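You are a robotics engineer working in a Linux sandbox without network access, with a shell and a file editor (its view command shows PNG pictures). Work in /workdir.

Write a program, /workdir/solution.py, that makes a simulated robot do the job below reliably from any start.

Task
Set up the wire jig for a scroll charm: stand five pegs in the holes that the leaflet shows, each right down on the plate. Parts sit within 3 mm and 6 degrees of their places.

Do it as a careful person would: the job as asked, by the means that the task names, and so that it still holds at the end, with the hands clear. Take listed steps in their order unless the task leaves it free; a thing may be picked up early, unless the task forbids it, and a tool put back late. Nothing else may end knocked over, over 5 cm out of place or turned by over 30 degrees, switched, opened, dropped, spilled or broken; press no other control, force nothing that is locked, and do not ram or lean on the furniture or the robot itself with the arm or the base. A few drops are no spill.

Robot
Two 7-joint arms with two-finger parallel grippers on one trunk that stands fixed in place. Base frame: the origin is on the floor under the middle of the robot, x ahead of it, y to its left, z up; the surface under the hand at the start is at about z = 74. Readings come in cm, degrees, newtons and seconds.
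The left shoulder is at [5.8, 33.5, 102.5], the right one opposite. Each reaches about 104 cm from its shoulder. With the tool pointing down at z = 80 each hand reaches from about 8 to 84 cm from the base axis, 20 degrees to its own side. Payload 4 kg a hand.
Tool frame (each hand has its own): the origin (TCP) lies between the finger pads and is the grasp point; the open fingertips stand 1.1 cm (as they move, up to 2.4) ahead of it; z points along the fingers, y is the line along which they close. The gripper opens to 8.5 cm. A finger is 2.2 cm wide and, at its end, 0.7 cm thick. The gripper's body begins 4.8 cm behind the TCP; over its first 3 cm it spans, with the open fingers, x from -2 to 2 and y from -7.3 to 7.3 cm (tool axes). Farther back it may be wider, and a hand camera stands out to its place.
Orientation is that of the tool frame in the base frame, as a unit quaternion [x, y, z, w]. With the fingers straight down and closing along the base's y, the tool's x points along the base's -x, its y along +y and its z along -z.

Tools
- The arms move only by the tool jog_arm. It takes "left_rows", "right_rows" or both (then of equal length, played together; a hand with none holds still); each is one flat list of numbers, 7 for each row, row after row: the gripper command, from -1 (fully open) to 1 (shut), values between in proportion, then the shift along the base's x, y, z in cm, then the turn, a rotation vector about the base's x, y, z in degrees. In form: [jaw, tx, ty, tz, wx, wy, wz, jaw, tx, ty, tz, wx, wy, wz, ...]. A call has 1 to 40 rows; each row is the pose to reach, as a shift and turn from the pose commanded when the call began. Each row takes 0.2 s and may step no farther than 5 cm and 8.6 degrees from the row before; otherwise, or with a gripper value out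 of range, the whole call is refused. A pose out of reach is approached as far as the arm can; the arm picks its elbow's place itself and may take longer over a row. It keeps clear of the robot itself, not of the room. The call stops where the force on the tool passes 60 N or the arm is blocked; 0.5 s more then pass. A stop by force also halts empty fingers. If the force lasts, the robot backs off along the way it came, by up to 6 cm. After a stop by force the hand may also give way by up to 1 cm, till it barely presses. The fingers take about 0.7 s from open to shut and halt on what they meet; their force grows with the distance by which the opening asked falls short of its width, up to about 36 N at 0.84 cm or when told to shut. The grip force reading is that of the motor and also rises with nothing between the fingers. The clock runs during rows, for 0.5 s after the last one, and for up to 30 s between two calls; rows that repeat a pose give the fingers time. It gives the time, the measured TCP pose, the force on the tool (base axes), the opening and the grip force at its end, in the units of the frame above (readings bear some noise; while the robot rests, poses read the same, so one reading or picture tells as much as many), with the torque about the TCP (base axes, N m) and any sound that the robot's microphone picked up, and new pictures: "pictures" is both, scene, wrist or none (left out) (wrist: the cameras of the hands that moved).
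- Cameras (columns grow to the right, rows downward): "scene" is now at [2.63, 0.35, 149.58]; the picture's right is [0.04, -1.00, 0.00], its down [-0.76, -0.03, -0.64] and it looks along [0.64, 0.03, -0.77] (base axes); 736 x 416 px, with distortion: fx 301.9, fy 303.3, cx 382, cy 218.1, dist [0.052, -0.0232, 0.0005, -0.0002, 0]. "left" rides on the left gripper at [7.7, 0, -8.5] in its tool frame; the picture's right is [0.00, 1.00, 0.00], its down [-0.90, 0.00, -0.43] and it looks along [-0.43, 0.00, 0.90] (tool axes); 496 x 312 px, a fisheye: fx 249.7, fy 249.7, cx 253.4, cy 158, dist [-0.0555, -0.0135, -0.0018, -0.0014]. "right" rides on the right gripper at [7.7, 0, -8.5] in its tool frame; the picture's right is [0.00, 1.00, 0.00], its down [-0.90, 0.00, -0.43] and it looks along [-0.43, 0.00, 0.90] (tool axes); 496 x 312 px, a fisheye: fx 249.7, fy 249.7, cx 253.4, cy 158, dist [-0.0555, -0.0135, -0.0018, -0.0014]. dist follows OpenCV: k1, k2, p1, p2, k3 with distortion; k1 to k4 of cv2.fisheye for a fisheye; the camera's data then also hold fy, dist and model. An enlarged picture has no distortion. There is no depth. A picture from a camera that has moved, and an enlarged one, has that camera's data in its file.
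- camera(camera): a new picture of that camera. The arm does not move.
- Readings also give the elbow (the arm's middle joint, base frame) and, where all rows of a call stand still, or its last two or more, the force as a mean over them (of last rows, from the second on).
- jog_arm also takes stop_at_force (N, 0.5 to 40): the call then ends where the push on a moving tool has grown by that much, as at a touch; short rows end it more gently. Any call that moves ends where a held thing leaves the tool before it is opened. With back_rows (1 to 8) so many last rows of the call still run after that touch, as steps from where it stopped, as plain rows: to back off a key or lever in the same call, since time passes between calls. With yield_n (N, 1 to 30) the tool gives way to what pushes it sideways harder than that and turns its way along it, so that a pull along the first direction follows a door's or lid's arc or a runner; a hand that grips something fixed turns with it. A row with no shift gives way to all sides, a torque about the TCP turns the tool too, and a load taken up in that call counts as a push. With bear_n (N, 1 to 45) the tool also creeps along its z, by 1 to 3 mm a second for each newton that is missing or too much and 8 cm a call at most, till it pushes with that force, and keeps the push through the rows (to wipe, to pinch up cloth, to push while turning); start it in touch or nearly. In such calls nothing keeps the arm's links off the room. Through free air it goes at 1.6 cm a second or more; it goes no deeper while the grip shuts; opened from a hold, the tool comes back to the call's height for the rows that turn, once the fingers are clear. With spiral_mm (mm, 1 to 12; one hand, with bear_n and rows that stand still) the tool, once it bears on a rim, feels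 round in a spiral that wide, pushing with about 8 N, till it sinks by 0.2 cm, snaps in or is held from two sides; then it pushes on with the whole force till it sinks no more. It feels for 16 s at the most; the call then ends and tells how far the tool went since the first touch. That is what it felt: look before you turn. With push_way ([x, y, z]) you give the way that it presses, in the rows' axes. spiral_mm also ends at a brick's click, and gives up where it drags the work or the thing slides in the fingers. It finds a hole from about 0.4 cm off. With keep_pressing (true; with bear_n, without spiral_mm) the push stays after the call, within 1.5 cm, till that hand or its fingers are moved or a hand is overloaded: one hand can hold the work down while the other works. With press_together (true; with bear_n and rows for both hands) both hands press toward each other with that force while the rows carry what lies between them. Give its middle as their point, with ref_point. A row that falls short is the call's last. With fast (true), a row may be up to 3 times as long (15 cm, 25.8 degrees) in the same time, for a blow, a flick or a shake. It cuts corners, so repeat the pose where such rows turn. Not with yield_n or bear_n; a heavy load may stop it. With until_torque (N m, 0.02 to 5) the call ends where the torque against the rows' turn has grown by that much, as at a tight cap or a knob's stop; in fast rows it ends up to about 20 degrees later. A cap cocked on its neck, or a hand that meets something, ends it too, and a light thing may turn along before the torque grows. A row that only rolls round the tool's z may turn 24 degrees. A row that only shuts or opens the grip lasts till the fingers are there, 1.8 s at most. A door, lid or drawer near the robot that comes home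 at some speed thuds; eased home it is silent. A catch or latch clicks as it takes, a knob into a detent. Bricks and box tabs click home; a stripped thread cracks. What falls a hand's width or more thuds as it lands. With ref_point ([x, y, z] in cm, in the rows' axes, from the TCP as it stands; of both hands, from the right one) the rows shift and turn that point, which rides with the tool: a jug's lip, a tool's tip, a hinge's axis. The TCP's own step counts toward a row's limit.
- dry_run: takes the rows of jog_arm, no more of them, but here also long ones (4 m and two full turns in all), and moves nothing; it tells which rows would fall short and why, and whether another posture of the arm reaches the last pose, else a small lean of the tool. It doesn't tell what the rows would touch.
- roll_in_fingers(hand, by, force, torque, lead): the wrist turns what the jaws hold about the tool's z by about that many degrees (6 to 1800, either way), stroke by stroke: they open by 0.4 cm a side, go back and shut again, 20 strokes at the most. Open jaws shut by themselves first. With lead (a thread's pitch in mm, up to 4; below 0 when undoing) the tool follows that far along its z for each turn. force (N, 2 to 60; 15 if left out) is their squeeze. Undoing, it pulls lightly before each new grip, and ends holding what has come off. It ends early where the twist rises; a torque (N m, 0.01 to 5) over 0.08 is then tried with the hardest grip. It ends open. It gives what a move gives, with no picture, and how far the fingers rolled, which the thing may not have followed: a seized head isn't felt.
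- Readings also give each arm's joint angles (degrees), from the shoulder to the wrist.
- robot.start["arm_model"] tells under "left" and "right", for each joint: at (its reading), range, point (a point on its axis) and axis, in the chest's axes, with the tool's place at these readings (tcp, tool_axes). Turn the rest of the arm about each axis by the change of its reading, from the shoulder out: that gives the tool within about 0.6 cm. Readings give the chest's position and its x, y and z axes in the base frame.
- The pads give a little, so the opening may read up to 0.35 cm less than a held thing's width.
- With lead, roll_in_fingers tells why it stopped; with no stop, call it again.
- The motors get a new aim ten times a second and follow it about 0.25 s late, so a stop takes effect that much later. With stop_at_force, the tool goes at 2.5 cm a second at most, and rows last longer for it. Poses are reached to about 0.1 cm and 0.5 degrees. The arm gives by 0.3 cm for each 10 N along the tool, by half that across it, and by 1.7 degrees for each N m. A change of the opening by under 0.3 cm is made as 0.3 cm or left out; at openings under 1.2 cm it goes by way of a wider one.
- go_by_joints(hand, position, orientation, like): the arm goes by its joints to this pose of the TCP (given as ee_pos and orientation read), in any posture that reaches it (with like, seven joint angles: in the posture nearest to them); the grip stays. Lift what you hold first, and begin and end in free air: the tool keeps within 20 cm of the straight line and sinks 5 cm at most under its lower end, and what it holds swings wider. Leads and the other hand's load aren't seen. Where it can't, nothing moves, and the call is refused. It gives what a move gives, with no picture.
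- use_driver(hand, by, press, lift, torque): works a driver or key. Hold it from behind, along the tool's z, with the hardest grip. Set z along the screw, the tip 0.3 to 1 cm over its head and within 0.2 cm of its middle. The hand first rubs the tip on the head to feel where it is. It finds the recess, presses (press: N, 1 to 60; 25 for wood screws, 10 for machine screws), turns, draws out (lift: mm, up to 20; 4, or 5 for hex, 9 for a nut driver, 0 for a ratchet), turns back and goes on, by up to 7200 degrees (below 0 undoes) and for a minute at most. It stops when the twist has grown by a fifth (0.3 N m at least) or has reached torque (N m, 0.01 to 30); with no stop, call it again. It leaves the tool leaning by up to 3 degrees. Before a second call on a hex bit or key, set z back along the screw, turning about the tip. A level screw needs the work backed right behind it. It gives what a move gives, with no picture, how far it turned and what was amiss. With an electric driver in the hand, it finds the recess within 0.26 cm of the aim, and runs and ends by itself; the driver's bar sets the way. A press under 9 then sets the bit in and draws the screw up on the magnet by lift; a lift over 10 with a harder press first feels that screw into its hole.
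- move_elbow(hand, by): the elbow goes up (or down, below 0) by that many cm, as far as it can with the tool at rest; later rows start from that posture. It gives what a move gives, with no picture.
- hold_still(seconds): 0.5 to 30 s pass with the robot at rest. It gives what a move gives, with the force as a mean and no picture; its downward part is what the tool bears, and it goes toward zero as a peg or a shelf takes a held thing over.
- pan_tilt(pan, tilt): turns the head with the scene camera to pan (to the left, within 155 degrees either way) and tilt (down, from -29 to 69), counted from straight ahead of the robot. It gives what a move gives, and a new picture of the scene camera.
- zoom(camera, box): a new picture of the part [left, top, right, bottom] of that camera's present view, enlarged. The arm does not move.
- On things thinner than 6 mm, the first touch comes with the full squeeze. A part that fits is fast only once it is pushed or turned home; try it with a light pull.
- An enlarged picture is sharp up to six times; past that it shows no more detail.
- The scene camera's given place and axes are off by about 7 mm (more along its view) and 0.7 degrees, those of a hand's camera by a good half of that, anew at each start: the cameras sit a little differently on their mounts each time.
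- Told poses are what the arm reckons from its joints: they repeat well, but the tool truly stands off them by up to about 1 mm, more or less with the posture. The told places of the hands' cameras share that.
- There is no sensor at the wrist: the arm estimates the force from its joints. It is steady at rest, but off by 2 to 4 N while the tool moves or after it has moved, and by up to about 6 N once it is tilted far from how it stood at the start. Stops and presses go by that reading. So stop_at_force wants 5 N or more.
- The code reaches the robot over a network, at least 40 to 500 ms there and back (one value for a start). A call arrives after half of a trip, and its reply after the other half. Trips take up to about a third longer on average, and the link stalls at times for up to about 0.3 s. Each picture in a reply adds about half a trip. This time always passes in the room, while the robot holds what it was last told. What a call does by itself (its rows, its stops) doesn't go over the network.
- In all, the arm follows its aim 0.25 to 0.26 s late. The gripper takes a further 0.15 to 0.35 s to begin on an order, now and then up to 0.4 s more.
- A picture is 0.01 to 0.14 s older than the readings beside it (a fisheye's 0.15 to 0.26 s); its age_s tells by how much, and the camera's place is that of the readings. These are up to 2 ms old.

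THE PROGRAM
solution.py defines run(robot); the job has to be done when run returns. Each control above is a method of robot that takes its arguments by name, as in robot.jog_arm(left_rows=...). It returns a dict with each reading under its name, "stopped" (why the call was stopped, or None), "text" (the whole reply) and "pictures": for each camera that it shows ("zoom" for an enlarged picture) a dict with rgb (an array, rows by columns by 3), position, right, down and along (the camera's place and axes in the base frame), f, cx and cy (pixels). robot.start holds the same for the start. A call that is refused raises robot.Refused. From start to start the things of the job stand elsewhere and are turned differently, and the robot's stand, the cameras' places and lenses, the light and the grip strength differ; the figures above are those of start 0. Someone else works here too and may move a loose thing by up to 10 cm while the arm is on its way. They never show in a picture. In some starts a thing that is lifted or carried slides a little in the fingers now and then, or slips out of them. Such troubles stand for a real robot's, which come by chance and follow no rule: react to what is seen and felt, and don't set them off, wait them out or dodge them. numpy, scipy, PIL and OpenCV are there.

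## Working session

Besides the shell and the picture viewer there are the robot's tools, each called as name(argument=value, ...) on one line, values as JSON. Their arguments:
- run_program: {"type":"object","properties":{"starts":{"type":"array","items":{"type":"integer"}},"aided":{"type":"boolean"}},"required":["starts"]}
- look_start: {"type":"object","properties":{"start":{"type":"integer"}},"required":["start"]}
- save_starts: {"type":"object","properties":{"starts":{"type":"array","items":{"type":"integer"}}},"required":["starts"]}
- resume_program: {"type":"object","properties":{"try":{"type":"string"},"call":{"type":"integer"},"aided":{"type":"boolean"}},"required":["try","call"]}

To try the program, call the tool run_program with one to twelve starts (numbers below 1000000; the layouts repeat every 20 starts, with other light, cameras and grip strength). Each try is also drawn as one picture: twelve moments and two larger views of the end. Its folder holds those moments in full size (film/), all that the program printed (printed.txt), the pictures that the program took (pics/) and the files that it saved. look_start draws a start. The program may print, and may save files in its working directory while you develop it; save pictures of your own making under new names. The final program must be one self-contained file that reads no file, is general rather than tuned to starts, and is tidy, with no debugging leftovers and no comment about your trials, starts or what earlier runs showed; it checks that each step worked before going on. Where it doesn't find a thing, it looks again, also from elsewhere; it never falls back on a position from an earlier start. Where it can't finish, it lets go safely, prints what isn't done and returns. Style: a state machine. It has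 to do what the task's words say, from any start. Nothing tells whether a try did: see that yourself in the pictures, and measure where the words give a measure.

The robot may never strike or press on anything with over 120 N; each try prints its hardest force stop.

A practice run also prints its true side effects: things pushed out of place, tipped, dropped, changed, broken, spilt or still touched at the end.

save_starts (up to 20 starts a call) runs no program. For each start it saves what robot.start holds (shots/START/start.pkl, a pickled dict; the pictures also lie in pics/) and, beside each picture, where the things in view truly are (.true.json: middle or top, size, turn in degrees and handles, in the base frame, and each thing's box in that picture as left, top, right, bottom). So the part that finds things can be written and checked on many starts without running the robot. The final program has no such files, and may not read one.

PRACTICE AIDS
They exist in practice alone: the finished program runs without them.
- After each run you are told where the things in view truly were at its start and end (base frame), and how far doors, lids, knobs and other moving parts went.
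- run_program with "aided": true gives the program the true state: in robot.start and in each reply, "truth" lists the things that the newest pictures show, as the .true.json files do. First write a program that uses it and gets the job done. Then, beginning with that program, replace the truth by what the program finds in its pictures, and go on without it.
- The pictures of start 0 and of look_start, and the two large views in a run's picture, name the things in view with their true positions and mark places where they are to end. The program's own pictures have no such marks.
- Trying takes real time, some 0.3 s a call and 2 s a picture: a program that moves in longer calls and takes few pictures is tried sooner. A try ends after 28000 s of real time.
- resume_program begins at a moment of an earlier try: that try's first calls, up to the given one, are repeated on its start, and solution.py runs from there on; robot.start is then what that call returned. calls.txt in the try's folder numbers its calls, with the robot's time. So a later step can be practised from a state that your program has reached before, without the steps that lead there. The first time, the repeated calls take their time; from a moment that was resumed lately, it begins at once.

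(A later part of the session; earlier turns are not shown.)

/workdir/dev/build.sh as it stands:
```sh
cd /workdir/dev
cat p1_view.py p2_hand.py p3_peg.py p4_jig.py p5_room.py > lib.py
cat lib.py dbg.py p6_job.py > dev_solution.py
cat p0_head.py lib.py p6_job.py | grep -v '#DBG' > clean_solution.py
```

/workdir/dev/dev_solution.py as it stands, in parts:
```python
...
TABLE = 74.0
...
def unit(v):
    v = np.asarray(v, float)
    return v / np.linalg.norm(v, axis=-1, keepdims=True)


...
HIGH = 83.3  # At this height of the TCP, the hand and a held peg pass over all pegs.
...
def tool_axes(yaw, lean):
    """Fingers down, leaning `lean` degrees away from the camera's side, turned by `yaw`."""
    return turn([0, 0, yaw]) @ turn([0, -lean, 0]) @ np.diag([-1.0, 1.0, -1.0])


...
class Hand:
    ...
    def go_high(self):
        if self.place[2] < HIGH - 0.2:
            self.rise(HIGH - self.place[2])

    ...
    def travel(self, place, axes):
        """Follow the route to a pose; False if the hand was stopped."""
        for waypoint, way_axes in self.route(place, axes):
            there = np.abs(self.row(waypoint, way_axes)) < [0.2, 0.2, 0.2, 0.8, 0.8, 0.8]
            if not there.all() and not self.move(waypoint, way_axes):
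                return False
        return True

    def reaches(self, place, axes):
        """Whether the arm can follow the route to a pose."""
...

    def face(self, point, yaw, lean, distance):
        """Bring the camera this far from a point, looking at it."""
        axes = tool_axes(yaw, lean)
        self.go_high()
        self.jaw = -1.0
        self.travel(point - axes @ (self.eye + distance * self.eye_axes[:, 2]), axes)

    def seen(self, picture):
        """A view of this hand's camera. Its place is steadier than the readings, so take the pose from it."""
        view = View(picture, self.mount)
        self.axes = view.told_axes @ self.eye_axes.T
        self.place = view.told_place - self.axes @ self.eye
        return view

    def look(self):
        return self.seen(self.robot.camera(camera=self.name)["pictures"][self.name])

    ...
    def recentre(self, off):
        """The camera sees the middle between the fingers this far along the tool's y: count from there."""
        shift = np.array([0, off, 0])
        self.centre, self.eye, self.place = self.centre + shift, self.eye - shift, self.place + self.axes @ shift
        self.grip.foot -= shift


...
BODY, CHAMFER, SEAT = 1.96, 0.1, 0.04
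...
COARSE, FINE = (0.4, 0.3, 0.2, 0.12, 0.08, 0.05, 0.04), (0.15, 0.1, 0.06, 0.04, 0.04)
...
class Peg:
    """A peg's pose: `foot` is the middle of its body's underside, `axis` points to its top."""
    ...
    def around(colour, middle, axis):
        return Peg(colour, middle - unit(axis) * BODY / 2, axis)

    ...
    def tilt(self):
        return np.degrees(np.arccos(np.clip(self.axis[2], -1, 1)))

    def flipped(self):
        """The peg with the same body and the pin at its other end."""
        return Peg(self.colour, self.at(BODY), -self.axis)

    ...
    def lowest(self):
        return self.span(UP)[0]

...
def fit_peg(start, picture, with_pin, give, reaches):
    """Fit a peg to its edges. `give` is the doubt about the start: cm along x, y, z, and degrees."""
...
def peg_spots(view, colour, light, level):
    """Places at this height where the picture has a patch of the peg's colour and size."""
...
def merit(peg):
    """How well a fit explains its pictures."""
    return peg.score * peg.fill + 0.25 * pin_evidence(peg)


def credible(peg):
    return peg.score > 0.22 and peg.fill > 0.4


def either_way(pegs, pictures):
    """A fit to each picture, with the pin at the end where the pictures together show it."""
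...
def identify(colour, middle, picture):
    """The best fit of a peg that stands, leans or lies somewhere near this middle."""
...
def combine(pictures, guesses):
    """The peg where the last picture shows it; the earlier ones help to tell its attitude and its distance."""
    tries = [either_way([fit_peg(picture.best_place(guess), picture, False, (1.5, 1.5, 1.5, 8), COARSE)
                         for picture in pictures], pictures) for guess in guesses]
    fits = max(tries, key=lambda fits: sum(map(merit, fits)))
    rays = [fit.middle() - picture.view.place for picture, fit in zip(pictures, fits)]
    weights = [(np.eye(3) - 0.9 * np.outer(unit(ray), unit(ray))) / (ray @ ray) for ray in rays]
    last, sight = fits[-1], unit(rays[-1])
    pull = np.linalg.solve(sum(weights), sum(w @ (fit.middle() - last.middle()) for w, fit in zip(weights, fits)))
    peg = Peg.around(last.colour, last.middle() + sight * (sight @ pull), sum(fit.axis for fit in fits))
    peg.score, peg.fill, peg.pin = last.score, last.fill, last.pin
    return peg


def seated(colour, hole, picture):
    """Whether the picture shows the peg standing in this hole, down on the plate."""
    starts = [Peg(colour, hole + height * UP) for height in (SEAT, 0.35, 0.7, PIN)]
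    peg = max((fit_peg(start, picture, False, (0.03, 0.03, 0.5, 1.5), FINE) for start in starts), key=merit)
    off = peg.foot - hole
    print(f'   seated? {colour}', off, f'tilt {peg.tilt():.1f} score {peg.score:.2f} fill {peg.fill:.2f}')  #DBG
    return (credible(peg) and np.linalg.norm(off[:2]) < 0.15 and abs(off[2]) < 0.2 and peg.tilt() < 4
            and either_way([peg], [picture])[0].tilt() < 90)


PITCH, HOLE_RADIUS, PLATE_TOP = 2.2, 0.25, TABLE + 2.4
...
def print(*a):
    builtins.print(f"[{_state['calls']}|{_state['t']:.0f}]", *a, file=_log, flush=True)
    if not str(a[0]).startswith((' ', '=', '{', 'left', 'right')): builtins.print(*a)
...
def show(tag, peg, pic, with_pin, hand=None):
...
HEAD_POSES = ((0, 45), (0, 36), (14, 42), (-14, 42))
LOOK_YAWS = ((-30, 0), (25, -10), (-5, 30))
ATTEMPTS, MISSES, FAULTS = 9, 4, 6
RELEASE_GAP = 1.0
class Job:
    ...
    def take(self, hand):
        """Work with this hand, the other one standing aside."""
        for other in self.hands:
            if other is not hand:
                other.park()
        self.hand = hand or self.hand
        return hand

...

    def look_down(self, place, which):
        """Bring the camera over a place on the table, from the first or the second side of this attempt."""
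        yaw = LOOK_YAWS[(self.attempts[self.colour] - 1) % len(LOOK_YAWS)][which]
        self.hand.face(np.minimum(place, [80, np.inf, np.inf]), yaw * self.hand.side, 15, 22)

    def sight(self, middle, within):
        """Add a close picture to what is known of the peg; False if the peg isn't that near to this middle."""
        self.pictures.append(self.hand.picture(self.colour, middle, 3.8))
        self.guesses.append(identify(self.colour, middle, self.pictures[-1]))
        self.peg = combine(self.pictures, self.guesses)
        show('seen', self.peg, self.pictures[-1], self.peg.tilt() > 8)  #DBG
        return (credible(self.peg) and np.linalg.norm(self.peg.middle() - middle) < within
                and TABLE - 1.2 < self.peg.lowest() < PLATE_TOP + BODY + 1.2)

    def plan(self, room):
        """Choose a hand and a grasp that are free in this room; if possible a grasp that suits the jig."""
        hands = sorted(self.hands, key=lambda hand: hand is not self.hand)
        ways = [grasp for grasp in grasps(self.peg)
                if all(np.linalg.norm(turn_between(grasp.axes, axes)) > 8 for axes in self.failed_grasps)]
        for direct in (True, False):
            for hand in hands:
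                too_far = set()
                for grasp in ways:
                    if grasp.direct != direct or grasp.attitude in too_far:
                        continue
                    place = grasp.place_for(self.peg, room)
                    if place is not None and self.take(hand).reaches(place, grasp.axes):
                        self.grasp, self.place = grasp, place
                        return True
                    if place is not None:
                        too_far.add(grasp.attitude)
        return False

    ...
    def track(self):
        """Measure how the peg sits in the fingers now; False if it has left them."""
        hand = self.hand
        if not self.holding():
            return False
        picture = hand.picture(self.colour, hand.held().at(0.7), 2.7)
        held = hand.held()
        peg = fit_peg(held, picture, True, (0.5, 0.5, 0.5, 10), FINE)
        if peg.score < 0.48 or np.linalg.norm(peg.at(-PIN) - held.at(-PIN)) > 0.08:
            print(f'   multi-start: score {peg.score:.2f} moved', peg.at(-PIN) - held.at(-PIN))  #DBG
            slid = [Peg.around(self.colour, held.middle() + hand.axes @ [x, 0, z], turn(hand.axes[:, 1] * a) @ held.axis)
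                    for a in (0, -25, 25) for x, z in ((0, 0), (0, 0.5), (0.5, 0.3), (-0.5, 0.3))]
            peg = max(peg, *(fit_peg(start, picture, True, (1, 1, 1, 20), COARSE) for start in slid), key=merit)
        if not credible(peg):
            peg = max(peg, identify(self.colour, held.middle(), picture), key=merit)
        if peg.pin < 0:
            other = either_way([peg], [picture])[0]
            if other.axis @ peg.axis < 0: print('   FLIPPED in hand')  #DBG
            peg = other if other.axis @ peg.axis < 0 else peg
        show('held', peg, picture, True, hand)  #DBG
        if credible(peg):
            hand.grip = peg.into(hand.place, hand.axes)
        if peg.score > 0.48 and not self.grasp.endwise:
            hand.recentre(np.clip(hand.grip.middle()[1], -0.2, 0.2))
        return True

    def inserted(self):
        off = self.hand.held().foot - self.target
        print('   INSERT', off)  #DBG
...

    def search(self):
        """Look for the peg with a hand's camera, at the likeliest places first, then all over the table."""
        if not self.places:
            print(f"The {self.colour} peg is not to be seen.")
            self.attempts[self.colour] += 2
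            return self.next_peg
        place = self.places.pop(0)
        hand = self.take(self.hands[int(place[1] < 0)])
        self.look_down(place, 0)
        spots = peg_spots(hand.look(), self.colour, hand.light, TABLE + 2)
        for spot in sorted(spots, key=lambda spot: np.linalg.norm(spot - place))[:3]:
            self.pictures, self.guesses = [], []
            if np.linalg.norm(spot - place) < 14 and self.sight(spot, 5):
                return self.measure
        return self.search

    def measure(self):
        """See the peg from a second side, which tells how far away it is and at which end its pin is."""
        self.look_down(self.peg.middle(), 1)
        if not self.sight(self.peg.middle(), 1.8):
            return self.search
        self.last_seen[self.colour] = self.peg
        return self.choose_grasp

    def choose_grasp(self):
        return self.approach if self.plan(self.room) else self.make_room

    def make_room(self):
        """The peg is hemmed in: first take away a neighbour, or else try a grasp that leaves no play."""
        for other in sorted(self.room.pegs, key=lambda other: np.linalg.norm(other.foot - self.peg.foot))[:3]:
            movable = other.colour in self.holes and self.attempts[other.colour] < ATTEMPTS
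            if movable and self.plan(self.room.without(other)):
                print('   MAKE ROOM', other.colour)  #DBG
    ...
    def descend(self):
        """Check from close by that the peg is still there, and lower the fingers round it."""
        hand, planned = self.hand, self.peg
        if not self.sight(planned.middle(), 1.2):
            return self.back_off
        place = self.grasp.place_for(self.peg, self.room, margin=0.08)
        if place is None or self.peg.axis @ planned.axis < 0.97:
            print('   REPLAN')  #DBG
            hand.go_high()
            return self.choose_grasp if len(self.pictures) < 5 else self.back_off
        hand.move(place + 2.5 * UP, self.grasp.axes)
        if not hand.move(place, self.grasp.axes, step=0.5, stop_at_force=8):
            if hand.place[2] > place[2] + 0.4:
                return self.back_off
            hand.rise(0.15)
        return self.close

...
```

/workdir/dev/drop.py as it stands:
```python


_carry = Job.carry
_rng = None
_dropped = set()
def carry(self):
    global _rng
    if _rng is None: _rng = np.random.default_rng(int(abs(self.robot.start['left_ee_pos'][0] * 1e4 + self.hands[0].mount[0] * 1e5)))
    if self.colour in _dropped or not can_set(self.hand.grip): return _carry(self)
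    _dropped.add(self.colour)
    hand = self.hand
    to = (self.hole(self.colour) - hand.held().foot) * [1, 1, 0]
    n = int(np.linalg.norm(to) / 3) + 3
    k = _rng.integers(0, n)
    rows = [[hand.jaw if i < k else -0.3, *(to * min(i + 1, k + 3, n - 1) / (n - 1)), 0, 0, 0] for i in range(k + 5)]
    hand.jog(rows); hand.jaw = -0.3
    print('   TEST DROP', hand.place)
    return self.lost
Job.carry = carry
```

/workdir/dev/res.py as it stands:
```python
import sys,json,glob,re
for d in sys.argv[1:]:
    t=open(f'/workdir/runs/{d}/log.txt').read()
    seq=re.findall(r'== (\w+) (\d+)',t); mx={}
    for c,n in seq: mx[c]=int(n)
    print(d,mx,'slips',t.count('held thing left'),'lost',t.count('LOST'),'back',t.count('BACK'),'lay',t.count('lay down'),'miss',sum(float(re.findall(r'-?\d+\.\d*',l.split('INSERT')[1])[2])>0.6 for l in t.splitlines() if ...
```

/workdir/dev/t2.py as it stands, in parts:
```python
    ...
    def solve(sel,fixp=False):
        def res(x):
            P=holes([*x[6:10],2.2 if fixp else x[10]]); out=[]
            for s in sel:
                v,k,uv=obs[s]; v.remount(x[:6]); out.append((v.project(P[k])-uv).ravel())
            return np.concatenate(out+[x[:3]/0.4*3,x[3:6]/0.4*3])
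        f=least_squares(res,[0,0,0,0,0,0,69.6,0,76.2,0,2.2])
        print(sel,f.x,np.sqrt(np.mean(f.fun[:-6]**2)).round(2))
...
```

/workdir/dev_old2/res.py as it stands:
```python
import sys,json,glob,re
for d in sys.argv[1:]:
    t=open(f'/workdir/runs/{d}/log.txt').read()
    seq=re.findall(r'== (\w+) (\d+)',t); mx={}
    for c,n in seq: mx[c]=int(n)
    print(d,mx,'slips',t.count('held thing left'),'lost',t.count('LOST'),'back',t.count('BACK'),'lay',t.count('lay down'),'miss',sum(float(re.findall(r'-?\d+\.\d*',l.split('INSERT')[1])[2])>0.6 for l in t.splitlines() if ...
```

```bash
cd /workdir/dev; python3 res.py 018_start{1,3,5,6}; awk '/== black 2/,/== yellow 1/' /workdir/runs/018_start3/log.txt | grep -v ' dry ' | sed 's/  */ /g' | cut -c1-160 | head -24; echo; awk '/== green 2/,0' /workdir/runs/018_start6/log.txt | grep -v ' dry \|blocks\|offset\|seated' | sed 's/  */ /g' | cut -c1-150 | head -70
```

```text
018_start1 {'blue': 2, 'red': 2, 'black': 2, 'yellow': 3, 'green': 3} slips 0 lost 5 back 0 lay 2 miss 5 | [409|630] All five pegs stand in their holes.
018_start3 {'blue': 2, 'red': 3, 'black': 9, 'yellow': 3, 'green': 8} slips 2 lost 6 back 2 lay 1 miss 1 | [518|822] Not done. Pegs that do not stand in the jig: black, green
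018_start5 {'blue': 4, 'red': 2, 'black': 3, 'yellow': 2, 'green': 2} slips 1 lost 6 back 0 lay 2 miss 1 | [405|711] All five pegs stand in their holes.
018_start6 {'blue': 7, 'red': 8, 'black': 8, 'yellow': 3, 'green': 9} slips 2 lost 7 back 2 lay 14 miss 1 | [913|2042] Not done. Pegs that do not stand in the jig: red, green
[182|273] == black 2
[184|278] blocks [[57.7, -20.3, 9, 5.2, 18.2], [66.6, 21.9, 56, 18.1, 5.3]] spots []
[191|288] #32 seen black [75.78 -8.76 75.95] tilt 92 hd 89 s 0.42 f 0.65 p -0.19 | err [ 5.19 -30.61 1.33] tilt 90
[193|291] #33 seen black [76.05 -8.79 75.85] tilt 93 hd 89 s 0.38 f 0.59 p -0.20 | err [ 5.45 -30.64 1.22] tilt 90
[204|291] grasp left yaw 89 lean -45 direct False endwise False spare 0.7 [-0.01 -0.6 0. ] [76.07 -7.44 77.81]
[209|306] #34 seen black [73.33 -3.94 78.37] tilt 87 hd -91 s 0.00 f 0.50 p 0.00 | err [ 2.73 -26.69 3.8 ] tilt 90
[209|306] BACK OFF
[210|308] == black 3
[212|314] blocks [[57.7, -20.3, 9, 5.2, 18.2], [66.6, 21.9, 56, 18.1, 5.3]] spots []
[215|319] #35 seen black [67.25 -7.33 75.59] tilt 13 hd -36 s 0.14 f 0.46 p -0.03 | err [ -3.26 -29.69 1.43] tilt 90
[225|338] #36 seen black [71.89 22.93 72.5 ] tilt 14 hd 100 s 0.38 f 0.84 p -0.02 | err [ 1.27 0.74 -1.67] tilt 90
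[226|338] #37 seen black [89.72 23.38 76.96] tilt 90 hd -111 s 0.19 f 0.46 p 0.00 | err [18.95 0.66 2.36] tilt 90
[230|348] #38 seen black [ 57.23 -20.79 75.97] tilt 50 hd 151 s 0.22 f 0.48 p 0.00 | err [-13.67 -42.93 1.66] tilt 90
[232|351] #39 seen black [ 58.16 -19.79 75.78] tilt 51 hd 154 s 0.13 f 0.22 p 0.00 | err [-12.76 -41.94 1.46] tilt 90
[235|354] #40 seen black [68.02 -6.07 74.3 ] tilt 45 hd -45 s 0.11 f 0.60 p -0.04 | err [ -2.35 -28.59 0.02] tilt 90
[236|354] #41 seen black [66.41 -7.39 76.22] tilt 64 hd -20 s 0.10 f 0.54 p -0.17 | err [ -3.81 -29.83 1.81] tilt 90
[246|375] The black peg is not to be seen.
[246|375] == black 6
[248|379] blocks [[57.7, -20.3, 9, 5.2, 18.2], [66.6, 21.9, 56, 18.1, 5.3]] spots []
[251|384] #42 seen black [67.16 -7.3 75.36] tilt 16 hd -29 s 0.15 f 0.51 p -0.05 | err [ -3.33 -29.66 1.19] tilt 90
[252|384] #43 seen black [87.28 -8.25 75.38] tilt 89 hd -91 s 0.44 f 0.68 p -0.16 | err [ 16.67 -30.99 0.79] tilt 90
[254|388] #44 seen black [89.13 -8.69 77.99] tilt 86 hd -97 s 0.45 f 0.63 p -0.20 | err [ 18.48 -31.44 3.42] tilt 90
[260|401] #45 seen black [86.51 0.91 75.96] tilt 92 hd 91 s 0.32 f 0.65 p 0.06 | err [ 15.9 -20.94 1.35] tilt 90
[263|405] #46 seen black [87.1 1.18 75.35] tilt 88 hd 96 s 0.37 f 0.75 p 0.02 | err [ 16.46 -20.67 0.77] tilt 90

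[635|1365] == green 2
[640|1378] #79 seen green [72.73 3.86 78.33] tilt 180 hd 7 s 0.71 f 0.88 p 0.22 | err [ 0.03 -0.04 -0.02] tilt 180
[642|1383] #80 seen green [72.73 3.85 78.34] tilt 180 hd -35 s 0.72 f 0.88 p 0.27 | err [ 0.03 -0.05 -0.01] tilt 180
[648|1383] grasp left yaw 90 lean -55 direct False endwise False spare 1.6 [0. 0. 0.] [72.73 4.97 78.81]
[653|1401] #81 seen green [72.71 3.81 78.37] tilt 180 hd -12 s 0.64 f 0.79 p 0.54 | err [ 0.02 -0.09 0.02] tilt 180
[656|1409] closed 1.96 1.99
[659|1413] multi-start: score 0.63 moved [-0. -0.05 -0.25]
[659|1413] FLIPPED in hand
[659|1413] #82 held green [72.79 3.05 80.65] tilt 21 hd 98 s 0.74 f 0.82 p 0.00 | hand [-1.13 -0.07 2.95] lean -33.7 gap 1.96 | err [ 0.07 -0.69 -1.33
[660|1413] lay down [54.6 7.06 76.65] -36.957857456496356 37.0
[667|1437] == green 3
[672|1448] #83 seen green [54.96 6.98 75.02] tilt 88 hd -37 s 0.53 f 0.92 p 0.05 | err [ 0.02 -0.09 0.04] tilt 90
[674|1453] #84 seen green [55.05 7.03 74.95] tilt 90 hd -36 s 0.42 f 0.91 p 0.24 | err [ 0.12 -0.03 -0.05] tilt 90
[675|1453] grasp left yaw -36 lean 0 direct False endwise False spare 1.6 [0. 0. 0.] [55.85 6.46 76.52]
[678|1461] #85 seen green [55.05 6.98 74.98] tilt 90 hd -36 s 0.53 f 0.91 p 0.20 | err [ 0.12 -0.08 -0.02] tilt 90
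[681|1469] closed 1.96 1.99
[684|1473] #86 held green [54.96 7.06 81.87] tilt 91 hd -35 s 0.69 f 0.86 p 0.34 | hand [1.05 0.02 1.46] lean 90.7 gap 1.96 | err [ 0.03 -0. -0.03] ti
[685|1473] lay down [55.97 6.03 76.49] 139.43007581288356 1.0
[692|1498] == green 4
[700|1517] #87 seen green [56.85 5.28 74.99] tilt 90 hd 140 s 0.58 f 0.96 p 0.07 | err [ 0.01 -0.03 -0.01] tilt 90
[702|1522] #88 seen green [56.86 5.31 75. ] tilt 90 hd 140 s 0.57 f 0.96 p 0.16 | err [ 0.01 -0. 0.01] tilt 90
[703|1522] grasp left yaw 140 lean -60 direct True endwise False spare 1.6 [0. 0. 0.] [54.87 6.99 76.29]
[709|1540] #89 seen green [56.87 5.27 75.03] tilt 90 hd 140 s 0.42 f 0.89 p 0.15 | err [ 0.03 -0.04 0.03] tilt 90
[712|1548] closed 1.96 1.99
[715|1552] multi-start: score 0.52 moved [-0.08 0.07 -0. ]
[715|1552] #90 held green [56.81 5.21 82.18] tilt 90 hd 139 s 0.52 f 0.77 p 0.41 | hand [ 0.26 -0.01 2.78] lean 30.4 gap 1.96 | err [ 0.07 -0.1 0.08] 
[716|1552] lay down [54.8 7. 76.24] 140.0635206877589 -59.99999999999999
[719|1563] == green 5
[727|1584] #91 seen green [56.64 5.32 75.11] tilt 90 hd 140 s 0.46 f 0.91 p 0.08 | err [-0.1 -0.09 0.11] tilt 90
[729|1589] #92 seen green [56.71 5.34 75.07] tilt 90 hd 140 s 0.60 f 0.96 p 0.17 | err [-0.03 -0.07 0.07] tilt 90
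[730|1589] grasp left yaw 140 lean -60 direct True endwise False spare 1.6 [0. 0. 0.] [54.73 7.02 76.29]
[736|1607] #93 seen green [56.73 5.3 75.06] tilt 90 hd 140 s 0.43 f 0.90 p 0.04 | err [-0.01 -0.11 0.06] tilt 90
[739|1615] closed 1.96 1.99
[742|1619] multi-start: score 0.51 moved [-0.09 0.08 -0. ]
[742|1619] #94 held green [56.71 5.27 82.12] tilt 90 hd 140 s 0.51 f 0.77 p 0.42 | hand [0.17 0. 2.72] lean 30.4 gap 1.96 | err [ 0.06 -0.03 0.12] til
[743|1619] lay down [54.88 6.94 76.24] 140.10787453527269 -59.99999999999999
[746|1631] == green 6
[755|1653] #95 seen green [56.73 5.33 75. ] tilt 90 hd 140 s 0.58 f 0.96 p 0.09 | err [ 0.09 -0.08 0. ] tilt 90
[757|1658] #96 seen green [56.67 5.31 75.05] tilt 90 hd 140 s 0.43 f 0.90 p 0.18 | err [ 0.02 -0.09 0.05] tilt 90
[758|1658] grasp left yaw 140 lean -55 direct True endwise False spare 1.6 [0. 0. 0.] [54.71 6.98 76.41]
[763|1673] #97 seen green [56.71 5.33 75.06] tilt 90 hd 140 s 0.38 f 0.89 p 0.51 | err [ 0.07 -0.08 0.06] tilt 90
[766|1681] closed 1.96 1.99
[769|1685] multi-start: score 0.47 moved [-0.05 0.06 0. ]
[769|1685] #98 held green [56.64 5.35 82.08] tilt 90 hd 140 s 0.47 f 0.76 p 0.58 | hand [ 0.39 -0. 2.81] lean 34.8 gap 1.96 | err [-0.01 -0.06 0.08] t
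[770|1685] lay down [54.82 7. 76.36] 139.71060929636474 -55.0
[771|1692] stop left [54.88 7.04 76.33] 1.96 stopped in row 20 (left hand): the force on the tool changed by as much as was asked; the commanded pose 
[773|1697] == green 7
[781|1716] #99 seen green [56.89 5.31 74.99] tilt 90 hd 140 s 0.58 f 0.96 p 0.08 | err [ 0.04 -0.1 -0.01] tilt 90
[783|1721] #100 seen green [56.86 5.36 75. ] tilt 90 hd 140 s 0.58 f 0.95 p 0.11 | err [ 0.02 -0.05 0. ] tilt 90
[784|1721] grasp left yaw 140 lean -60 direct True endwise False spare 1.6 [0. 0. 0.] [54.87 7.03 76.29]
[790|1739] #101 seen green [56.88 5.3 75.03] tilt 90 hd 140 s 0.44 f 0.90 p -0.05 | err [ 0.04 -0.11 0.03] tilt 90
[793|1747] closed 1.96 1.99
[796|1752] multi-start: score 0.52 moved [-0.1 0.07 0.02]
[796|1752] #102 held green [56.74 5.33 82.16] tilt 90 hd 140 s 0.51 f 0.77 p 0.44 | hand [0.21 0. 2.7 ] lean 30.2 gap 1.96 | err [-0. -0.07 0.06] tilt
[797|1752] lay down [54.87 6.94 76.24] 140.2765972354524 -59.99999999999999
[800|1763] == green 8
[808|1784] #103 seen green [56.71 5.26 75.06] tilt 90 hd 139 s 0.47 f 0.91 p 0.05 | err [-0.03 -0.05 0.06] tilt 90
[810|1789] #104 seen green [56.75 5.27 75.02] tilt 90 hd 139 s 0.60 f 0.96 p 0.15 | err [ 0.01 -0.04 0.02] tilt 90
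[811|1789] grasp left yaw 139 lean -60 direct True endwise False spare 1.6 [0. 0. 0.] [54.78 6.96 76.29]
[817|1807] #105 seen green [56.78 5.26 75.03] tilt 90 hd 140 s 0.42 f 0.90 p 0.25 | err [ 0.04 -0.05 0.03] tilt 90
[820|1815] closed 1.96 1.99
[823|1819] multi-start: score 0.52 moved [-0.08 0.09 0.02]
[823|1819] #106 held green [56.81 5.29 82.14] tilt 90 hd 140 s 0.52 f 0.77 p 0.38 | hand [ 0.22 -0.01 2.73] lean 30.4 gap 1.96 | err [ 0.06 -0.02 0.03
[824|1819] lay down [54.86 6.97 76.24] 139.68792061701163 -59.99999999999999
[827|1830] == green 9
[835|1851] #107 seen green [56.78 5.38 75. ] tilt 90 hd 140 s 0.59 f 0.96 p 0.08 | err [ 0.03 -0.03 -0. ] tilt 90
[837|1856] #108 seen green [56.73 5.38 75.03] tilt 90 hd 140 s 0.43 f 0.91 p 0.08 | err [-0.02 -0.03 0.03] tilt 90
[838|1856] grasp left yaw 140 lean -60 direct True endwise False spare 1.6 [0. 0. 0.] [54.74 7.05 76.29]
[843|1871] #109 seen green [56.75 5.33 75.07] tilt 90 hd 140 s 0.42 f 0.90 p 0.18 | err [ 0.01 -0.08 0.07] tilt 90
[846|1879] closed 1.96 1.99
```

```bash
cd /workdir/dev; awk '/== blue 2/,/== red 1/' /workdir/runs/018_start6/log.txt | grep -E 'between|BACK|grasp|==|lay|LOST|stop|REPL|MAKE|held|set' | sed 's/  */ /g; s/stopped in row//; s/ err.*//' | cut -c1-130 | head -36; echo; awk '/== black 2/,/== black 5/' /workdir/runs/018_start6/log.txt | grep -E 'between|BACK|grasp|==|lay|LOST|stop|REPL|MAKE|held|set|dry' | sed 's/  */ /g; s/stopped in row//; s/ err.*//' | cut -c1-130 | head -20; grep -h 'LOST' /workdir/runs/018_start6/log.txt;  grep -h 'INSERT' /workdir/runs/018_start1/log.txt
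```

```text
[48|94] == blue 2
[59|119] grasp right yaw -71 lean -58 direct True endwise False spare 1.6 [0. 0. 0.] [69.66 -1.21 78.74]
[68|139] #8 held blue [68.51 1.31 82.23] tilt 90 hd -73 s 0.54 f 0.74 p 0.34 | hand [ 0.58 -0.06 2.83] lean 32.8 gap 2.41 |
[69|139] set yaw 0 lean 33 room 0.11 clear 0.35
[72|149] stop right [ 60.98 -12.68 83.62] 0.0  4 (right hand): the held thing left the tool; the commanded pose is now the measure
[72|149] LOST [ 60.95 -12.66 80.73]
[72|149] == blue 3
[80|164] grasp right yaw -180 lean -55 direct False endwise False spare 1.6 [0. 0. 0.] [ 65.99 -15.32 76.4 ]
[92|193] #12 held blue [ 67.06 -15.12 82.88] tilt 179 hd -117 s 0.52 f 0.77 p 0.49 | hand [ 0.27 -0.01 1.13] lean 124.8 gap 2.37 |
[95|193] lay down [ 57.08 -13.1 76.66] -140.433696695112 35.0
[99|210] == blue 4
[110|234] grasp right yaw -140 lean -60 direct True endwise False spare 1.6 [0. 0. 0.] [ 54.84 -15.13 76.29]
[122|263] #16 held blue [ 56.65 -13.25 82.26] tilt 90 hd -140 s 0.52 f 0.69 p 0.21 | hand [0.44 0. 2.8 ] lean 30.5 gap 2.37 |
[123|263] set yaw 0 lean 30 room 0.04 clear 0.35
[128|279] #17 held blue [70.07 -2.08 80.34] tilt 1 hd -164 s 0.53 f 0.62 p 0.26 | hand [0.56 0. 3.24] lean 29.6 gap 2.37 |
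[131|282] #18 held blue [69.96 -2.3 77.69] tilt 1 hd -165 s 0.53 f 0.64 p 0.44 | hand [0.56 0. 3.24] lean 29.6 gap 2.37 |
[131|282] offset [-0.02 -0.08 0.01] miss [-0.03 0.01 -0.22]
[133|287] #19 held blue [70. -2.26 76.49] tilt 1 hd -168 s 0.46 f 0.52 p -0.14 | hand [0.54 0. 3.26] lean 29.5 gap 2.37 |
[138|296] == red 1

[255|572] == black 2
[263|590] dry right yaw 23 lean -0 [72.4 0.06 78.9 ] : row 2, 3 (row 2: joint 4, 7 at its end (1 is at the shoulder); short by 0.9
[264|590] dry right yaw -157 lean -0 [72.4 0.06 78.9 ] : row 5, 6 (row 5: joint 4 at its end (1 is at the shoulder); short by 1.4 
[265|590] dry right yaw -157 lean 20 [72.82 0.24 79.13] : row 5, 6 (row 5: joint 4 at its end (1 is at the shoulder); short by 9.7
[266|590] dry right yaw 23 lean -20 [72.82 0.24 79.13] : row 2, 3 (row 2: joint 4 at its end (1 is at the shoulder); short by 3.7 
[267|590] dry right yaw -157 lean 35 [73.11 0.37 79.1 ] : row 5, 6 (row 5: joint 4, 6 at its end (1 is at the shoulder); short by 
[268|590] dry right yaw 23 lean -40 [73.2 0.4 79.06] : row 2, 3 (row 2: joint 4 at its end (1 is at the shoulder); short by 4.9 cm
[269|590] dry right yaw 11 lean -0 [72.41 0.01 78.89] : row 2, 3 (row 2: joint 4 at its end (1 is at the shoulder); short by 0.9 c
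[270|590] dry right yaw -169 lean -0 [72.41 0.01 78.89] : row 5, 6 (row 5: joint 4 at its end (1 is at the shoulder); short by 1.4
[271|590] dry right yaw -145 lean 20 [72.8 0.29 79.12] : row 5, 6 (row 5: joint 4 at its end (1 is at the shoulder); short by 9.6 
[272|590] dry right yaw 35 lean -20 [72.8 0.29 79.12] : row 2, 3 (row 2: joint 4 at its end (1 is at the shoulder); short by 3.7 c
[273|590] dry right yaw -2 lean -0 [72.7 -0.06 78.89] : row 2, 3 (row 2: joint 4 at its end (1 is at the shoulder); short by 1.0 c
[274|590] dry right yaw -182 lean -0 [72.7 -0.06 78.89] : row 5, 6 (row 5: joint 4 at its end (1 is at the shoulder); short by 1.8
[276|605] dry left yaw 23 lean -0 [72.4 0.06 78.9 ] row 2, 3 (row 2: joint 4 at its end (1 is at the shoulder); short by 1.8 cm an
[277|605] dry left yaw 203 lean -0 [72.4 0.06 78.9 ] row 5, 6 (row 5: joint 4 at its end (1 is at the shoulder); short by 1.4 cm a
[278|605] dry left yaw 203 lean 20 [72.82 0.24 79.13] row 5, 6 (row 5: joint 4 at its end (1 is at the shoulder); short by 7.8 cm 
[279|605] dry left yaw 23 lean -20 [72.82 0.24 79.13] row 2, 3 (row 2: joint 4 at its end (1 is at the shoulder); short by 9.9 cm 
[280|605] dry left yaw 203 lean 35 [73.11 0.37 79.1 ] row 5, 6 (row 5: joint 4 at its end (1 is at the shoulder); short by 10.9 cm
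[281|605] dry left yaw 23 lean -40 [73.2 0.4 79.06] row 2, 3 (row 2: joint 6 at its end (1 is at the shoulder); short by 16.9 cm a
[282|605] dry left yaw 11 lean -0 [72.41 0.01 78.89] row 2, 3 (row 2: joint 4 at its end (1 is at the shoulder); short by 1.8 cm a
[48|94]    LOST [69.18  0.24 80.28]
[72|149]    LOST [ 60.95 -12.66  80.73]
[156|333]    LOST [67.75  2.2  80.35]
[255|572]    LOST [74.4  -2.28 80.39]
[548|1158]    LOST [64.28  3.24 80.21]
[635|1365]    LOST [72.12  2.22 80.36]
[874|1948]    LOST [56.46 -5.3  82.29]
[80|115]    INSERT [0.06 0.03 0.94]
[82|123]    INSERT [ 0.   -0.03  0.08]
[136|203]    INSERT [-0.16  0.08  2.02]
[138|210]    INSERT [-0.28  0.02  2.08]
[151|220]    INSERT [ 0.02 -0.    2.  ]
[153|237]    INSERT [-0.12  0.    1.94]
[170|249]    INSERT [0.03 0.03 0.05]
[218|314]    INSERT [ 0.08 -0.01  0.03]
[309|468]    INSERT [ 0.12 -0.01  0.11]
[403|618]    INSERT [0.01 0.01 0.11]
```

```bash
cd /workdir/dev; sed -n '/== red 2/,/== black 1/p' /workdir/runs/018_start1/log.txt | grep -v ' dry \|blocks\|seated' | sed 's/  */ /g; s/stopped in row//;s/the force on the tool changed.*//' | cut -c1-165 | head -40
```

```text
[104|154] == red 2
[109|165] #18 seen red [68.42 3.41 77.97] tilt 91 hd 84 s 0.61 f 0.95 p 0.18 | err [ 0.16 -0.24 0.07] tilt 90
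[111|168] #19 seen red [68.18 3.39 77.91] tilt 90 hd 85 s 0.60 f 0.97 p -0.03 | err [-0.08 -0.26 0.01] tilt 90
[112|168] grasp left yaw 85 lean -55 direct True endwise False spare 1.6 [0. 0. 0.] [68.42 5.94 78.79]
[117|178] #20 seen red [68.59 3.56 77.74] tilt 90 hd 85 s 0.55 f 0.98 p 0.09 | err [ 0.34 -0.09 -0.15] tilt 90
[120|184] closed 2.99 2.99
[123|187] multi-start: score 0.61 moved [0.29 0.04 0.27]
[123|187] #21 held red [68.86 3.54 82.6 ] tilt 90 hd 85 s 0.61 f 0.86 p 0.19 | hand [ 0.83 -0.28 2.54] lean 34.9 gap 2.99 | err [ 0.3 -0.01 0.1 ] tilt 90
[124|187] set yaw -15 lean 35 room -0.00 clear 0.35
[128|197] #22 held red [67.76 1.95 80.85] tilt 1 hd 84 s 0.66 f 0.87 p 0.17 | hand [ 0.83 -0.06 2.52] lean 34.8 gap 2.99 | err [-0.14 -0.15 0. ] tilt 1
[131|199] #23 held red [67.78 1.99 77.7 ] tilt 1 hd 69 s 0.68 f 0.89 p 0.19 | hand [ 0.83 -0.01 2.53] lean 34.9 gap 2.99 | err [-0.12 -0.2 0.05] tilt 1
[131|199] offset [-0.09 0.05 -0.01] miss [-0.09 0.04 -0.24]
[134|200] #24 held red [67.71 2. 78.14] tilt 1 hd 77 s 0.68 f 0.89 p 0.27 | hand [ 0.82 -0.01 2.54] lean 34.8 gap 2.99 | err [-0.09 -0.2 -0.01] tilt 1
[134|200] offset [-0.08 0.07 -0. ] miss [-0.01 0.05 -0.68]
[136|203] multi-start: score 0.57 moved [-0.08 0.03 0.02]
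[136|203] FLIPPED in hand
[136|203] #25 held red [67.55 2.11 78.42] tilt 179 hd -81 s 0.57 f 0.79 p 0.04 | hand [-0.17 0.02 0.82] lean -145.2 gap 2.99 | err [-0.25 -0.09 1.07] tilt 0
[136|203] INSERT [-0.16 0.08 2.02]
[137|210] stop left [66.83 2.27 78.98] 2.99  2 (left hand): it sank and bears again, or is held from two sides; the commanded pose is now th
[138|210] multi-start: score 0.35 moved [-0.07 -0.09 0.03]
[138|210] #26 held red [67.42 2.05 78.47] tilt 177 hd 50 s 0.35 f 0.75 p 0.01 | hand [-0.15 -0.05 0.77] lean -145.0 gap 2.99 | err [-0.36 -0.13 1.13] tilt 1
[138|210] INSERT [-0.28 0.02 2.08]
[140|212] multi-start: score 0.47 moved [-0.02 0.07 0.03]
[140|212] FLIPPED in hand
[140|212] #27 held red [67.63 1.98 80.81] tilt 1 hd 153 s 0.64 f 0.82 p 0.19 | hand [ 0.82 -0.02 2.54] lean 35.1 gap 2.99 | err [-0.07 -0.22 0.06] tilt 1
[141|212] set yaw -15 lean 35 room -0.01 clear 0.35
[143|214] #28 held red [67.76 1.97 80.71] tilt 1 hd 69 s 0.65 f 0.87 p 0.20 | hand [ 0.83 -0. 2.52] lean 35.1 gap 2.99 | err [-0.14 -0.22 0.06] tilt 1
[146|215] #29 held red [67.82 2. 77.78] tilt 1 hd 66 s 0.67 f 0.88 p 0.23 | hand [ 0.83 -0.01 2.52] lean 35.1 gap 2.99 | err [-0.07 -0.19 0.03] tilt 1
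[146|215] offset [-0.05 0.03 0.03] miss [-0.09 0. -0.29]
[149|216] #30 held red [67.7 1.97 78.16] tilt 1 hd 61 s 0.68 f 0.88 p 0.18 | hand [ 0.83 -0.01 2.53] lean 35.2 gap 2.99 | err [-0.1 -0.22 0.01] tilt 1
[149|216] offset [-0.09 0.03 0.02] miss [-0.01 0.03 -0.67]
[150|220] stop left [66.92 2.27 79. ] 2.99  12 (left hand): 
[151|220] multi-start: score 0.55 moved [-0.07 0.03 0.02]
[151|220] FLIPPED in hand
[151|220] #31 held red [67.71 1.99 78.42] tilt 179 hd 137 s 0.58 f 0.77 p 0.08 | hand [-0.29 -0.06 0.93] lean -144.2 gap 2.99 | err [-0.1 -0.2 1.07] tilt 1
[151|220] INSERT [ 0.02 -0. 2. ]
[153|237] multi-start: score 0.40 moved [-0.01 0.07 -0.03]
[153|237] #32 held red [67.57 2. 78.36] tilt 178 hd 4 s 0.40 f 0.75 p 0.04 | hand [-0.27 0.05 0.95] lean -145.4 gap 2.99 | err [-0.22 -0.2 1.01] tilt 0
[153|237] INSERT [-0.12 0. 1.94]
[155|239] multi-start: score 0.47 moved [-0.27 0.06 0.12]
```

```bash
cd /workdir/dev; python3 - <<'E'
s=open('p3_peg.py').read()
s=s.replace('''def seated(colour, hole, picture):''','''def wrong_end(peg, picture):
    """Whether the picture clearly shows the pin at the peg's other end."""
    return fit_peg(peg.flipped(), picture, True, (0.3, 0.3, 0.3, 4), FINE).pin > max(peg.pin, 0) + 0.12


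def seated(colour, hole, picture):''')
s=s.replace("and either_way([peg], [picture])[0].tilt() < 90)","and not wrong_end(peg, picture))")
open('p3_peg.py','w').write(s)

s=open('p2_hand.py').read()
old=s[s.index('    def face(self'):s.index('    def seen(self')]
s=s.replace(old,'''    def facing(self, point, yaw, lean, distance):
        """The pose at which the camera looks at a point from this far."""
        axes = tool_axes(yaw, lean)
        return point - axes @ (self.eye + distance * self.eye_axes[:, 2]), axes

    def face(self, point, yaw, lean, distance):
        self.go_high()
        self.jaw = -1.0
        self.travel(*self.facing(point, yaw, lean, distance))

''')
open('p2_hand.py','w').write(s)

s=open('p6_job.py').read()
old=s[s.index('    def look_down(self'):s.index('    def plan(self')]
s=s.replace(old,'''    def look_down(self, place, which):
        """Bring the camera over a place on the table, for the first or the second view of this attempt."""
        hand, place = self.hand, np.minimum(place, [80, np.inf, np.inf])
        yaw, lean = VIEWS[(self.attempts[self.colour] - 1) % len(VIEWS)][which]
        if lean < 15 and (place[0] > 76 or not hand.reaches(*hand.facing(place, yaw * hand.side, lean, 22))):
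            lean = 15
        hand.face(place, yaw * hand.side, lean, 22)

    def sight(self, middle):
        """Add a close picture to what is known of the peg."""
        self.pictures.append(self.hand.picture(self.colour, middle, 3.8))
        self.guesses.append(identify(self.colour, middle, self.pictures[-1]))
        self.peg = combine(self.pictures, self.guesses)
        show('seen', self.peg, self.pictures[-1], self.peg.tilt() > 8)  #DBG

    def believed(self):
        """Whether the pictures so far show the peg, clearly in at least one of them, where a peg can be."""
        return (credible(self.peg) and max(map(merit, self.guesses)) > 0.3
                and TABLE - 1.2 < self.peg.lowest() < PLATE_TOP + BODY + 1.2)

''')
s=s.replace("LOOK_YAWS = ((-30, 0), (25, -10), (-5, 30))","VIEWS = (((-30, 15), (0, 0)), ((25, 15), (-10, -5)), ((-5, -5), (35, 15)))  # Yaw and lean of two views of a peg.")
old=s[s.index("        if peg.pin < 0:\n"):s.index("        show('held'")]
s=s.replace(old,'')
s=s.replace('''            hand.recentre(np.clip(hand.grip.middle()[1], -0.2, 0.2))
''','''            hand.recentre(np.clip(hand.grip.middle()[1], -0.2, 0.2))
        if hand.place[2] > HIGH - 0.5 and wrong_end(peg, picture):
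            print('   FLIPPED in hand')  #DBG
            hand.grip = hand.grip.flipped()
''')
old=s[s.index('    def search(self'):s.index('    def choose_grasp(self')]
s=s.replace(old,'''    def search(self):
        """Look for the peg with a hand's camera, at the likeliest places first, then all over the table."""
        if not self.places:
            print(f"The {self.colour} peg is not to be seen.")
            self.last_seen.pop(self.colour, None)
            self.attempts[self.colour] += 1
            return self.next_peg
        place = self.places.pop(0)
        hand = self.take(self.hands[int(place[1] < 0)])
        self.look_down(place, 0)
        spots = peg_spots(hand.look(), self.colour, hand.light, TABLE + 2)
        found = []
        for spot in sorted(spots, key=lambda spot: np.linalg.norm(spot - place))[:4]:
            if np.linalg.norm(spot - place) < 14 and not any(merit(peg) > 0.45 for peg, *_ in found):
                self.pictures, self.guesses = [], []
                self.sight(spot)
                found += [(self.peg, spot, self.pictures, self.guesses)] if credible(self.peg) else []
        if not found:
            return self.search
        self.peg, self.spot, self.pictures, self.guesses = max(found, key=lambda item: merit(item[0]))
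        return self.measure

    def measure(self):
        """See the peg from a second side, which tells how far away it is and at which end its pin is."""
        self.look_down(self.spot, 1)
        self.sight(self.spot)
        if not self.believed():
            return self.search
        self.last_seen[self.colour] = self.peg
        return self.choose_grasp

''')
s=s.replace('''        if not self.sight(planned.middle(), 1.2):
            return self.back_off
''','''        self.sight(planned.middle())
        if not self.believed() or np.linalg.norm(self.peg.middle() - planned.middle()) > 1.2:
            return self.back_off
''')
s=s.replace("ATTEMPTS, MISSES, FAULTS = 9, 4, 6","ATTEMPTS, MISSES, FAULTS = 10, 4, 6")
open('p6_job.py','w').write(s)

s=open('p3_peg.py').read()
old=s[s.index("    rays = [fit.middle() - picture.view.place"):s.index("    peg.score, peg.fill, peg.pin = last.score")]
s=s.replace(old,'''    last, firmness, pull = fits[-1], np.zeros((3, 3)), np.zeros(3)
    for picture, fit in zip(pictures, fits):
        ray, off = fit.middle() - picture.view.place, fit.middle() - last.middle()
        if np.linalg.norm(off) < 1.3:
            weight = (np.eye(3) - 0.9 * np.outer(unit(ray), unit(ray))) / (ray @ ray)
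            firmness, pull = firmness + weight, pull + weight @ off
    middle = last.middle() + unit(ray) * (unit(ray) @ np.linalg.solve(firmness, pull))
    peg = Peg.around(last.colour, middle, sum(fit.axis for fit in fits if fit.axis @ last.axis > 0.97))
''')
open('p3_peg.py','w').write(s)
E
bash build.sh; cat dev_solution.py drop.py > ../solution.py; python3 -c "import ast;ast.parse(open('/workdir/solution.py').read())"
```

```text
(no output)
```

run_program(starts=[7,8,9,10], aided=true)

```text
start 7: the program ran to its end; ended at 1166 s after 589 calls; force stops 0; side effects: none; picture: runs/019_start7/film.png
truly, at the start (base frame, cm): red jig peg middle [64.5, -28.9, 76.3], turned -53.0 degrees; blue jig peg middle [66.5, 26.3, 76.3], turned -109.0 degrees; green jig peg middle [57.3, -19.3, 76.3], turned -53.0 degrees; yellow jig peg middle [68.5, 32.0, 76.3], turned -109.0 degrees; black jig peg middle [64.6, 20.6, 76.3], turned -109.0 degrees; purple jig peg middle [60.9, -24.1, 76.3], turned -53.0 degrees; peg block middle [60.9, -24.1, 74.9], turned -53.0 degrees; peg block middle [66.5, 26.3, 74.9], turned -109.0 degrees
truly, at the end (base frame, cm): red jig peg middle [67.8, 2.2, 76.9], turned 47.0 degrees; blue jig peg middle [70.0, -2.2, 76.9], turned -45.0 degrees; green jig peg middle [72.2, 2.2, 76.9], turned 119.0 degrees; yellow jig peg middle [65.6, -4.4, 76.9], turned -11.0 degrees; black jig peg middle [58.1, 12.4, 75.5], turned -155.0 degrees; purple jig peg middle [60.9, -24.1, 76.3], turned -53.0 degrees; peg block middle [60.9, -24.1, 74.9], turned -53.0 degrees; peg block middle [66.5, 26.3, 74.9], turned -109.0 degrees
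Not done. Pegs that do not stand in the jig: black

start 8: the program ran to its end; ended at 831 s after 511 calls; force stops 0; side effects: none; picture: runs/019_start8/film.png
truly, at the start (base frame, cm): red jig peg middle [71.3, -30.9, 76.3], turned -87.0 degrees; blue jig peg middle [66.2, 28.2, 76.3], turned -120.0 degrees; green jig peg middle [70.5, -18.9, 76.3], turned -87.0 degrees; yellow jig peg middle [69.2, 33.4, 76.3], turned -120.0 degrees; black jig peg middle [63.2, 23.0, 76.3], turned -120.0 degrees; peg block middle [66.2, 28.2, 74.9], turned -120.0 degrees; purple jig peg middle [70.9, -24.9, 76.3], turned -87.0 degrees; peg block middle [70.9, -24.9, 74.9], turned -87.0 degrees
truly, at the end (base frame, cm): red jig peg middle [67.8, 2.2, 76.9], turned 12.0 degrees; blue jig peg middle [70.0, -2.2, 76.9], turned -118.0 degrees; green jig peg middle [72.2, 2.2, 76.9], turned 63.0 degrees; yellow jig peg middle [65.6, -4.4, 76.9], turned 125.0 degrees; black jig peg middle [65.3, 20.2, 74.7], turned 167.0 degrees; peg block middle [66.2, 28.3, 74.9], turned -120.0 degrees; purple jig peg middle [70.9, -25.0, 76.3], turned -87.0 degrees; peg block middle [70.9, -25.0, 74.9], turned -87.0 degrees
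No way to take the black peg is free.
No way to take the black peg is free.
No way to take the black peg is free.
No way to take the black peg is free.
No way to take the black peg is free.
Not done. Pegs that do not stand in the jig: black

start 9: the program ran to its end; ended at 674 s after 420 calls; force stops 0; side effects: none; picture: runs/019_start9/film.png
truly, at the start (base frame, cm): red jig peg middle [58.4, -23.4, 76.3], turned -87.0 degrees; blue jig peg middle [62.8, 21.0, 76.3], turned -57.0 degrees; green jig peg middle [57.8, -11.4, 76.3], turned -87.0 degrees; yellow jig peg middle [59.5, 26.1, 76.3], turned -57.0 degrees; black jig peg middle [66.1, 16.0, 76.3], turned -57.0 degrees; purple jig peg middle [58.1, -17.4, 76.3], turned -87.0 degrees; peg block middle [58.1, -17.4, 74.9], turned -87.0 degrees; peg block middle [62.8, 21.0, 74.9], turned -57.0 degrees
truly, at the end (base frame, cm): red jig peg middle [67.8, 2.2, 76.9], turned -153.0 degrees; blue jig peg middle [70.0, -2.2, 76.9], turned -80.0 degrees; green jig peg middle [72.2, 2.2, 76.9], turned -152.0 degrees; yellow jig peg middle [65.6, -4.4, 76.9], turned 87.0 degrees; black jig peg middle [74.4, -2.2, 76.9], turned -22.0 degrees; purple jig peg middle [58.1, -17.3, 76.3], turned -87.0 degrees; peg block middle [62.8, 21.2, 74.9], turned -57.0 degrees; peg block middle [58.1, -17.3, 74.9], turned -87.0 degrees
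All five pegs stand in their holes.

start 10: the program ran to its end; ended at 532 s after 345 calls; force stops 0; side effects: none; picture: runs/019_start10/film.png
truly, at the start (base frame, cm): red jig peg middle [62.1, -20.6, 76.3], turned -62.0 degrees; blue jig peg middle [69.9, 25.8, 76.3], turned -72.0 degrees; green jig peg middle [56.5, -9.9, 76.3], turned -62.0 degrees; yellow jig peg middle [68.0, 31.5, 76.3], turned -72.0 degrees; black jig peg middle [71.7, 20.1, 76.3], turned -72.0 degrees; purple jig peg middle [59.3, -15.3, 76.3], turned -62.0 degrees; peg block middle [59.3, -15.3, 74.9], turned -62.0 degrees; peg block middle [69.9, 25.8, 74.9], turned -72.0 degrees
truly, at the end (base frame, cm): red jig peg middle [67.8, 2.2, 76.9], turned 112.0 degrees; blue jig peg middle [70.0, -2.2, 76.9], turned -43.0 degrees; green jig peg middle [72.2, 2.2, 76.9], turned -80.0 degrees; yellow jig peg middle [65.6, -4.4, 76.9], turned -174.0 degrees; black jig peg middle [74.4, -2.2, 76.9], turned -164.0 degrees; purple jig peg middle [59.2, -15.2, 76.3], turned -62.0 degrees; peg block middle [59.2, -15.2, 74.9], turned -62.0 degrees; peg block middle [69.8, 25.8, 74.9], turned -72.0 degrees
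All five pegs stand in their holes.
```

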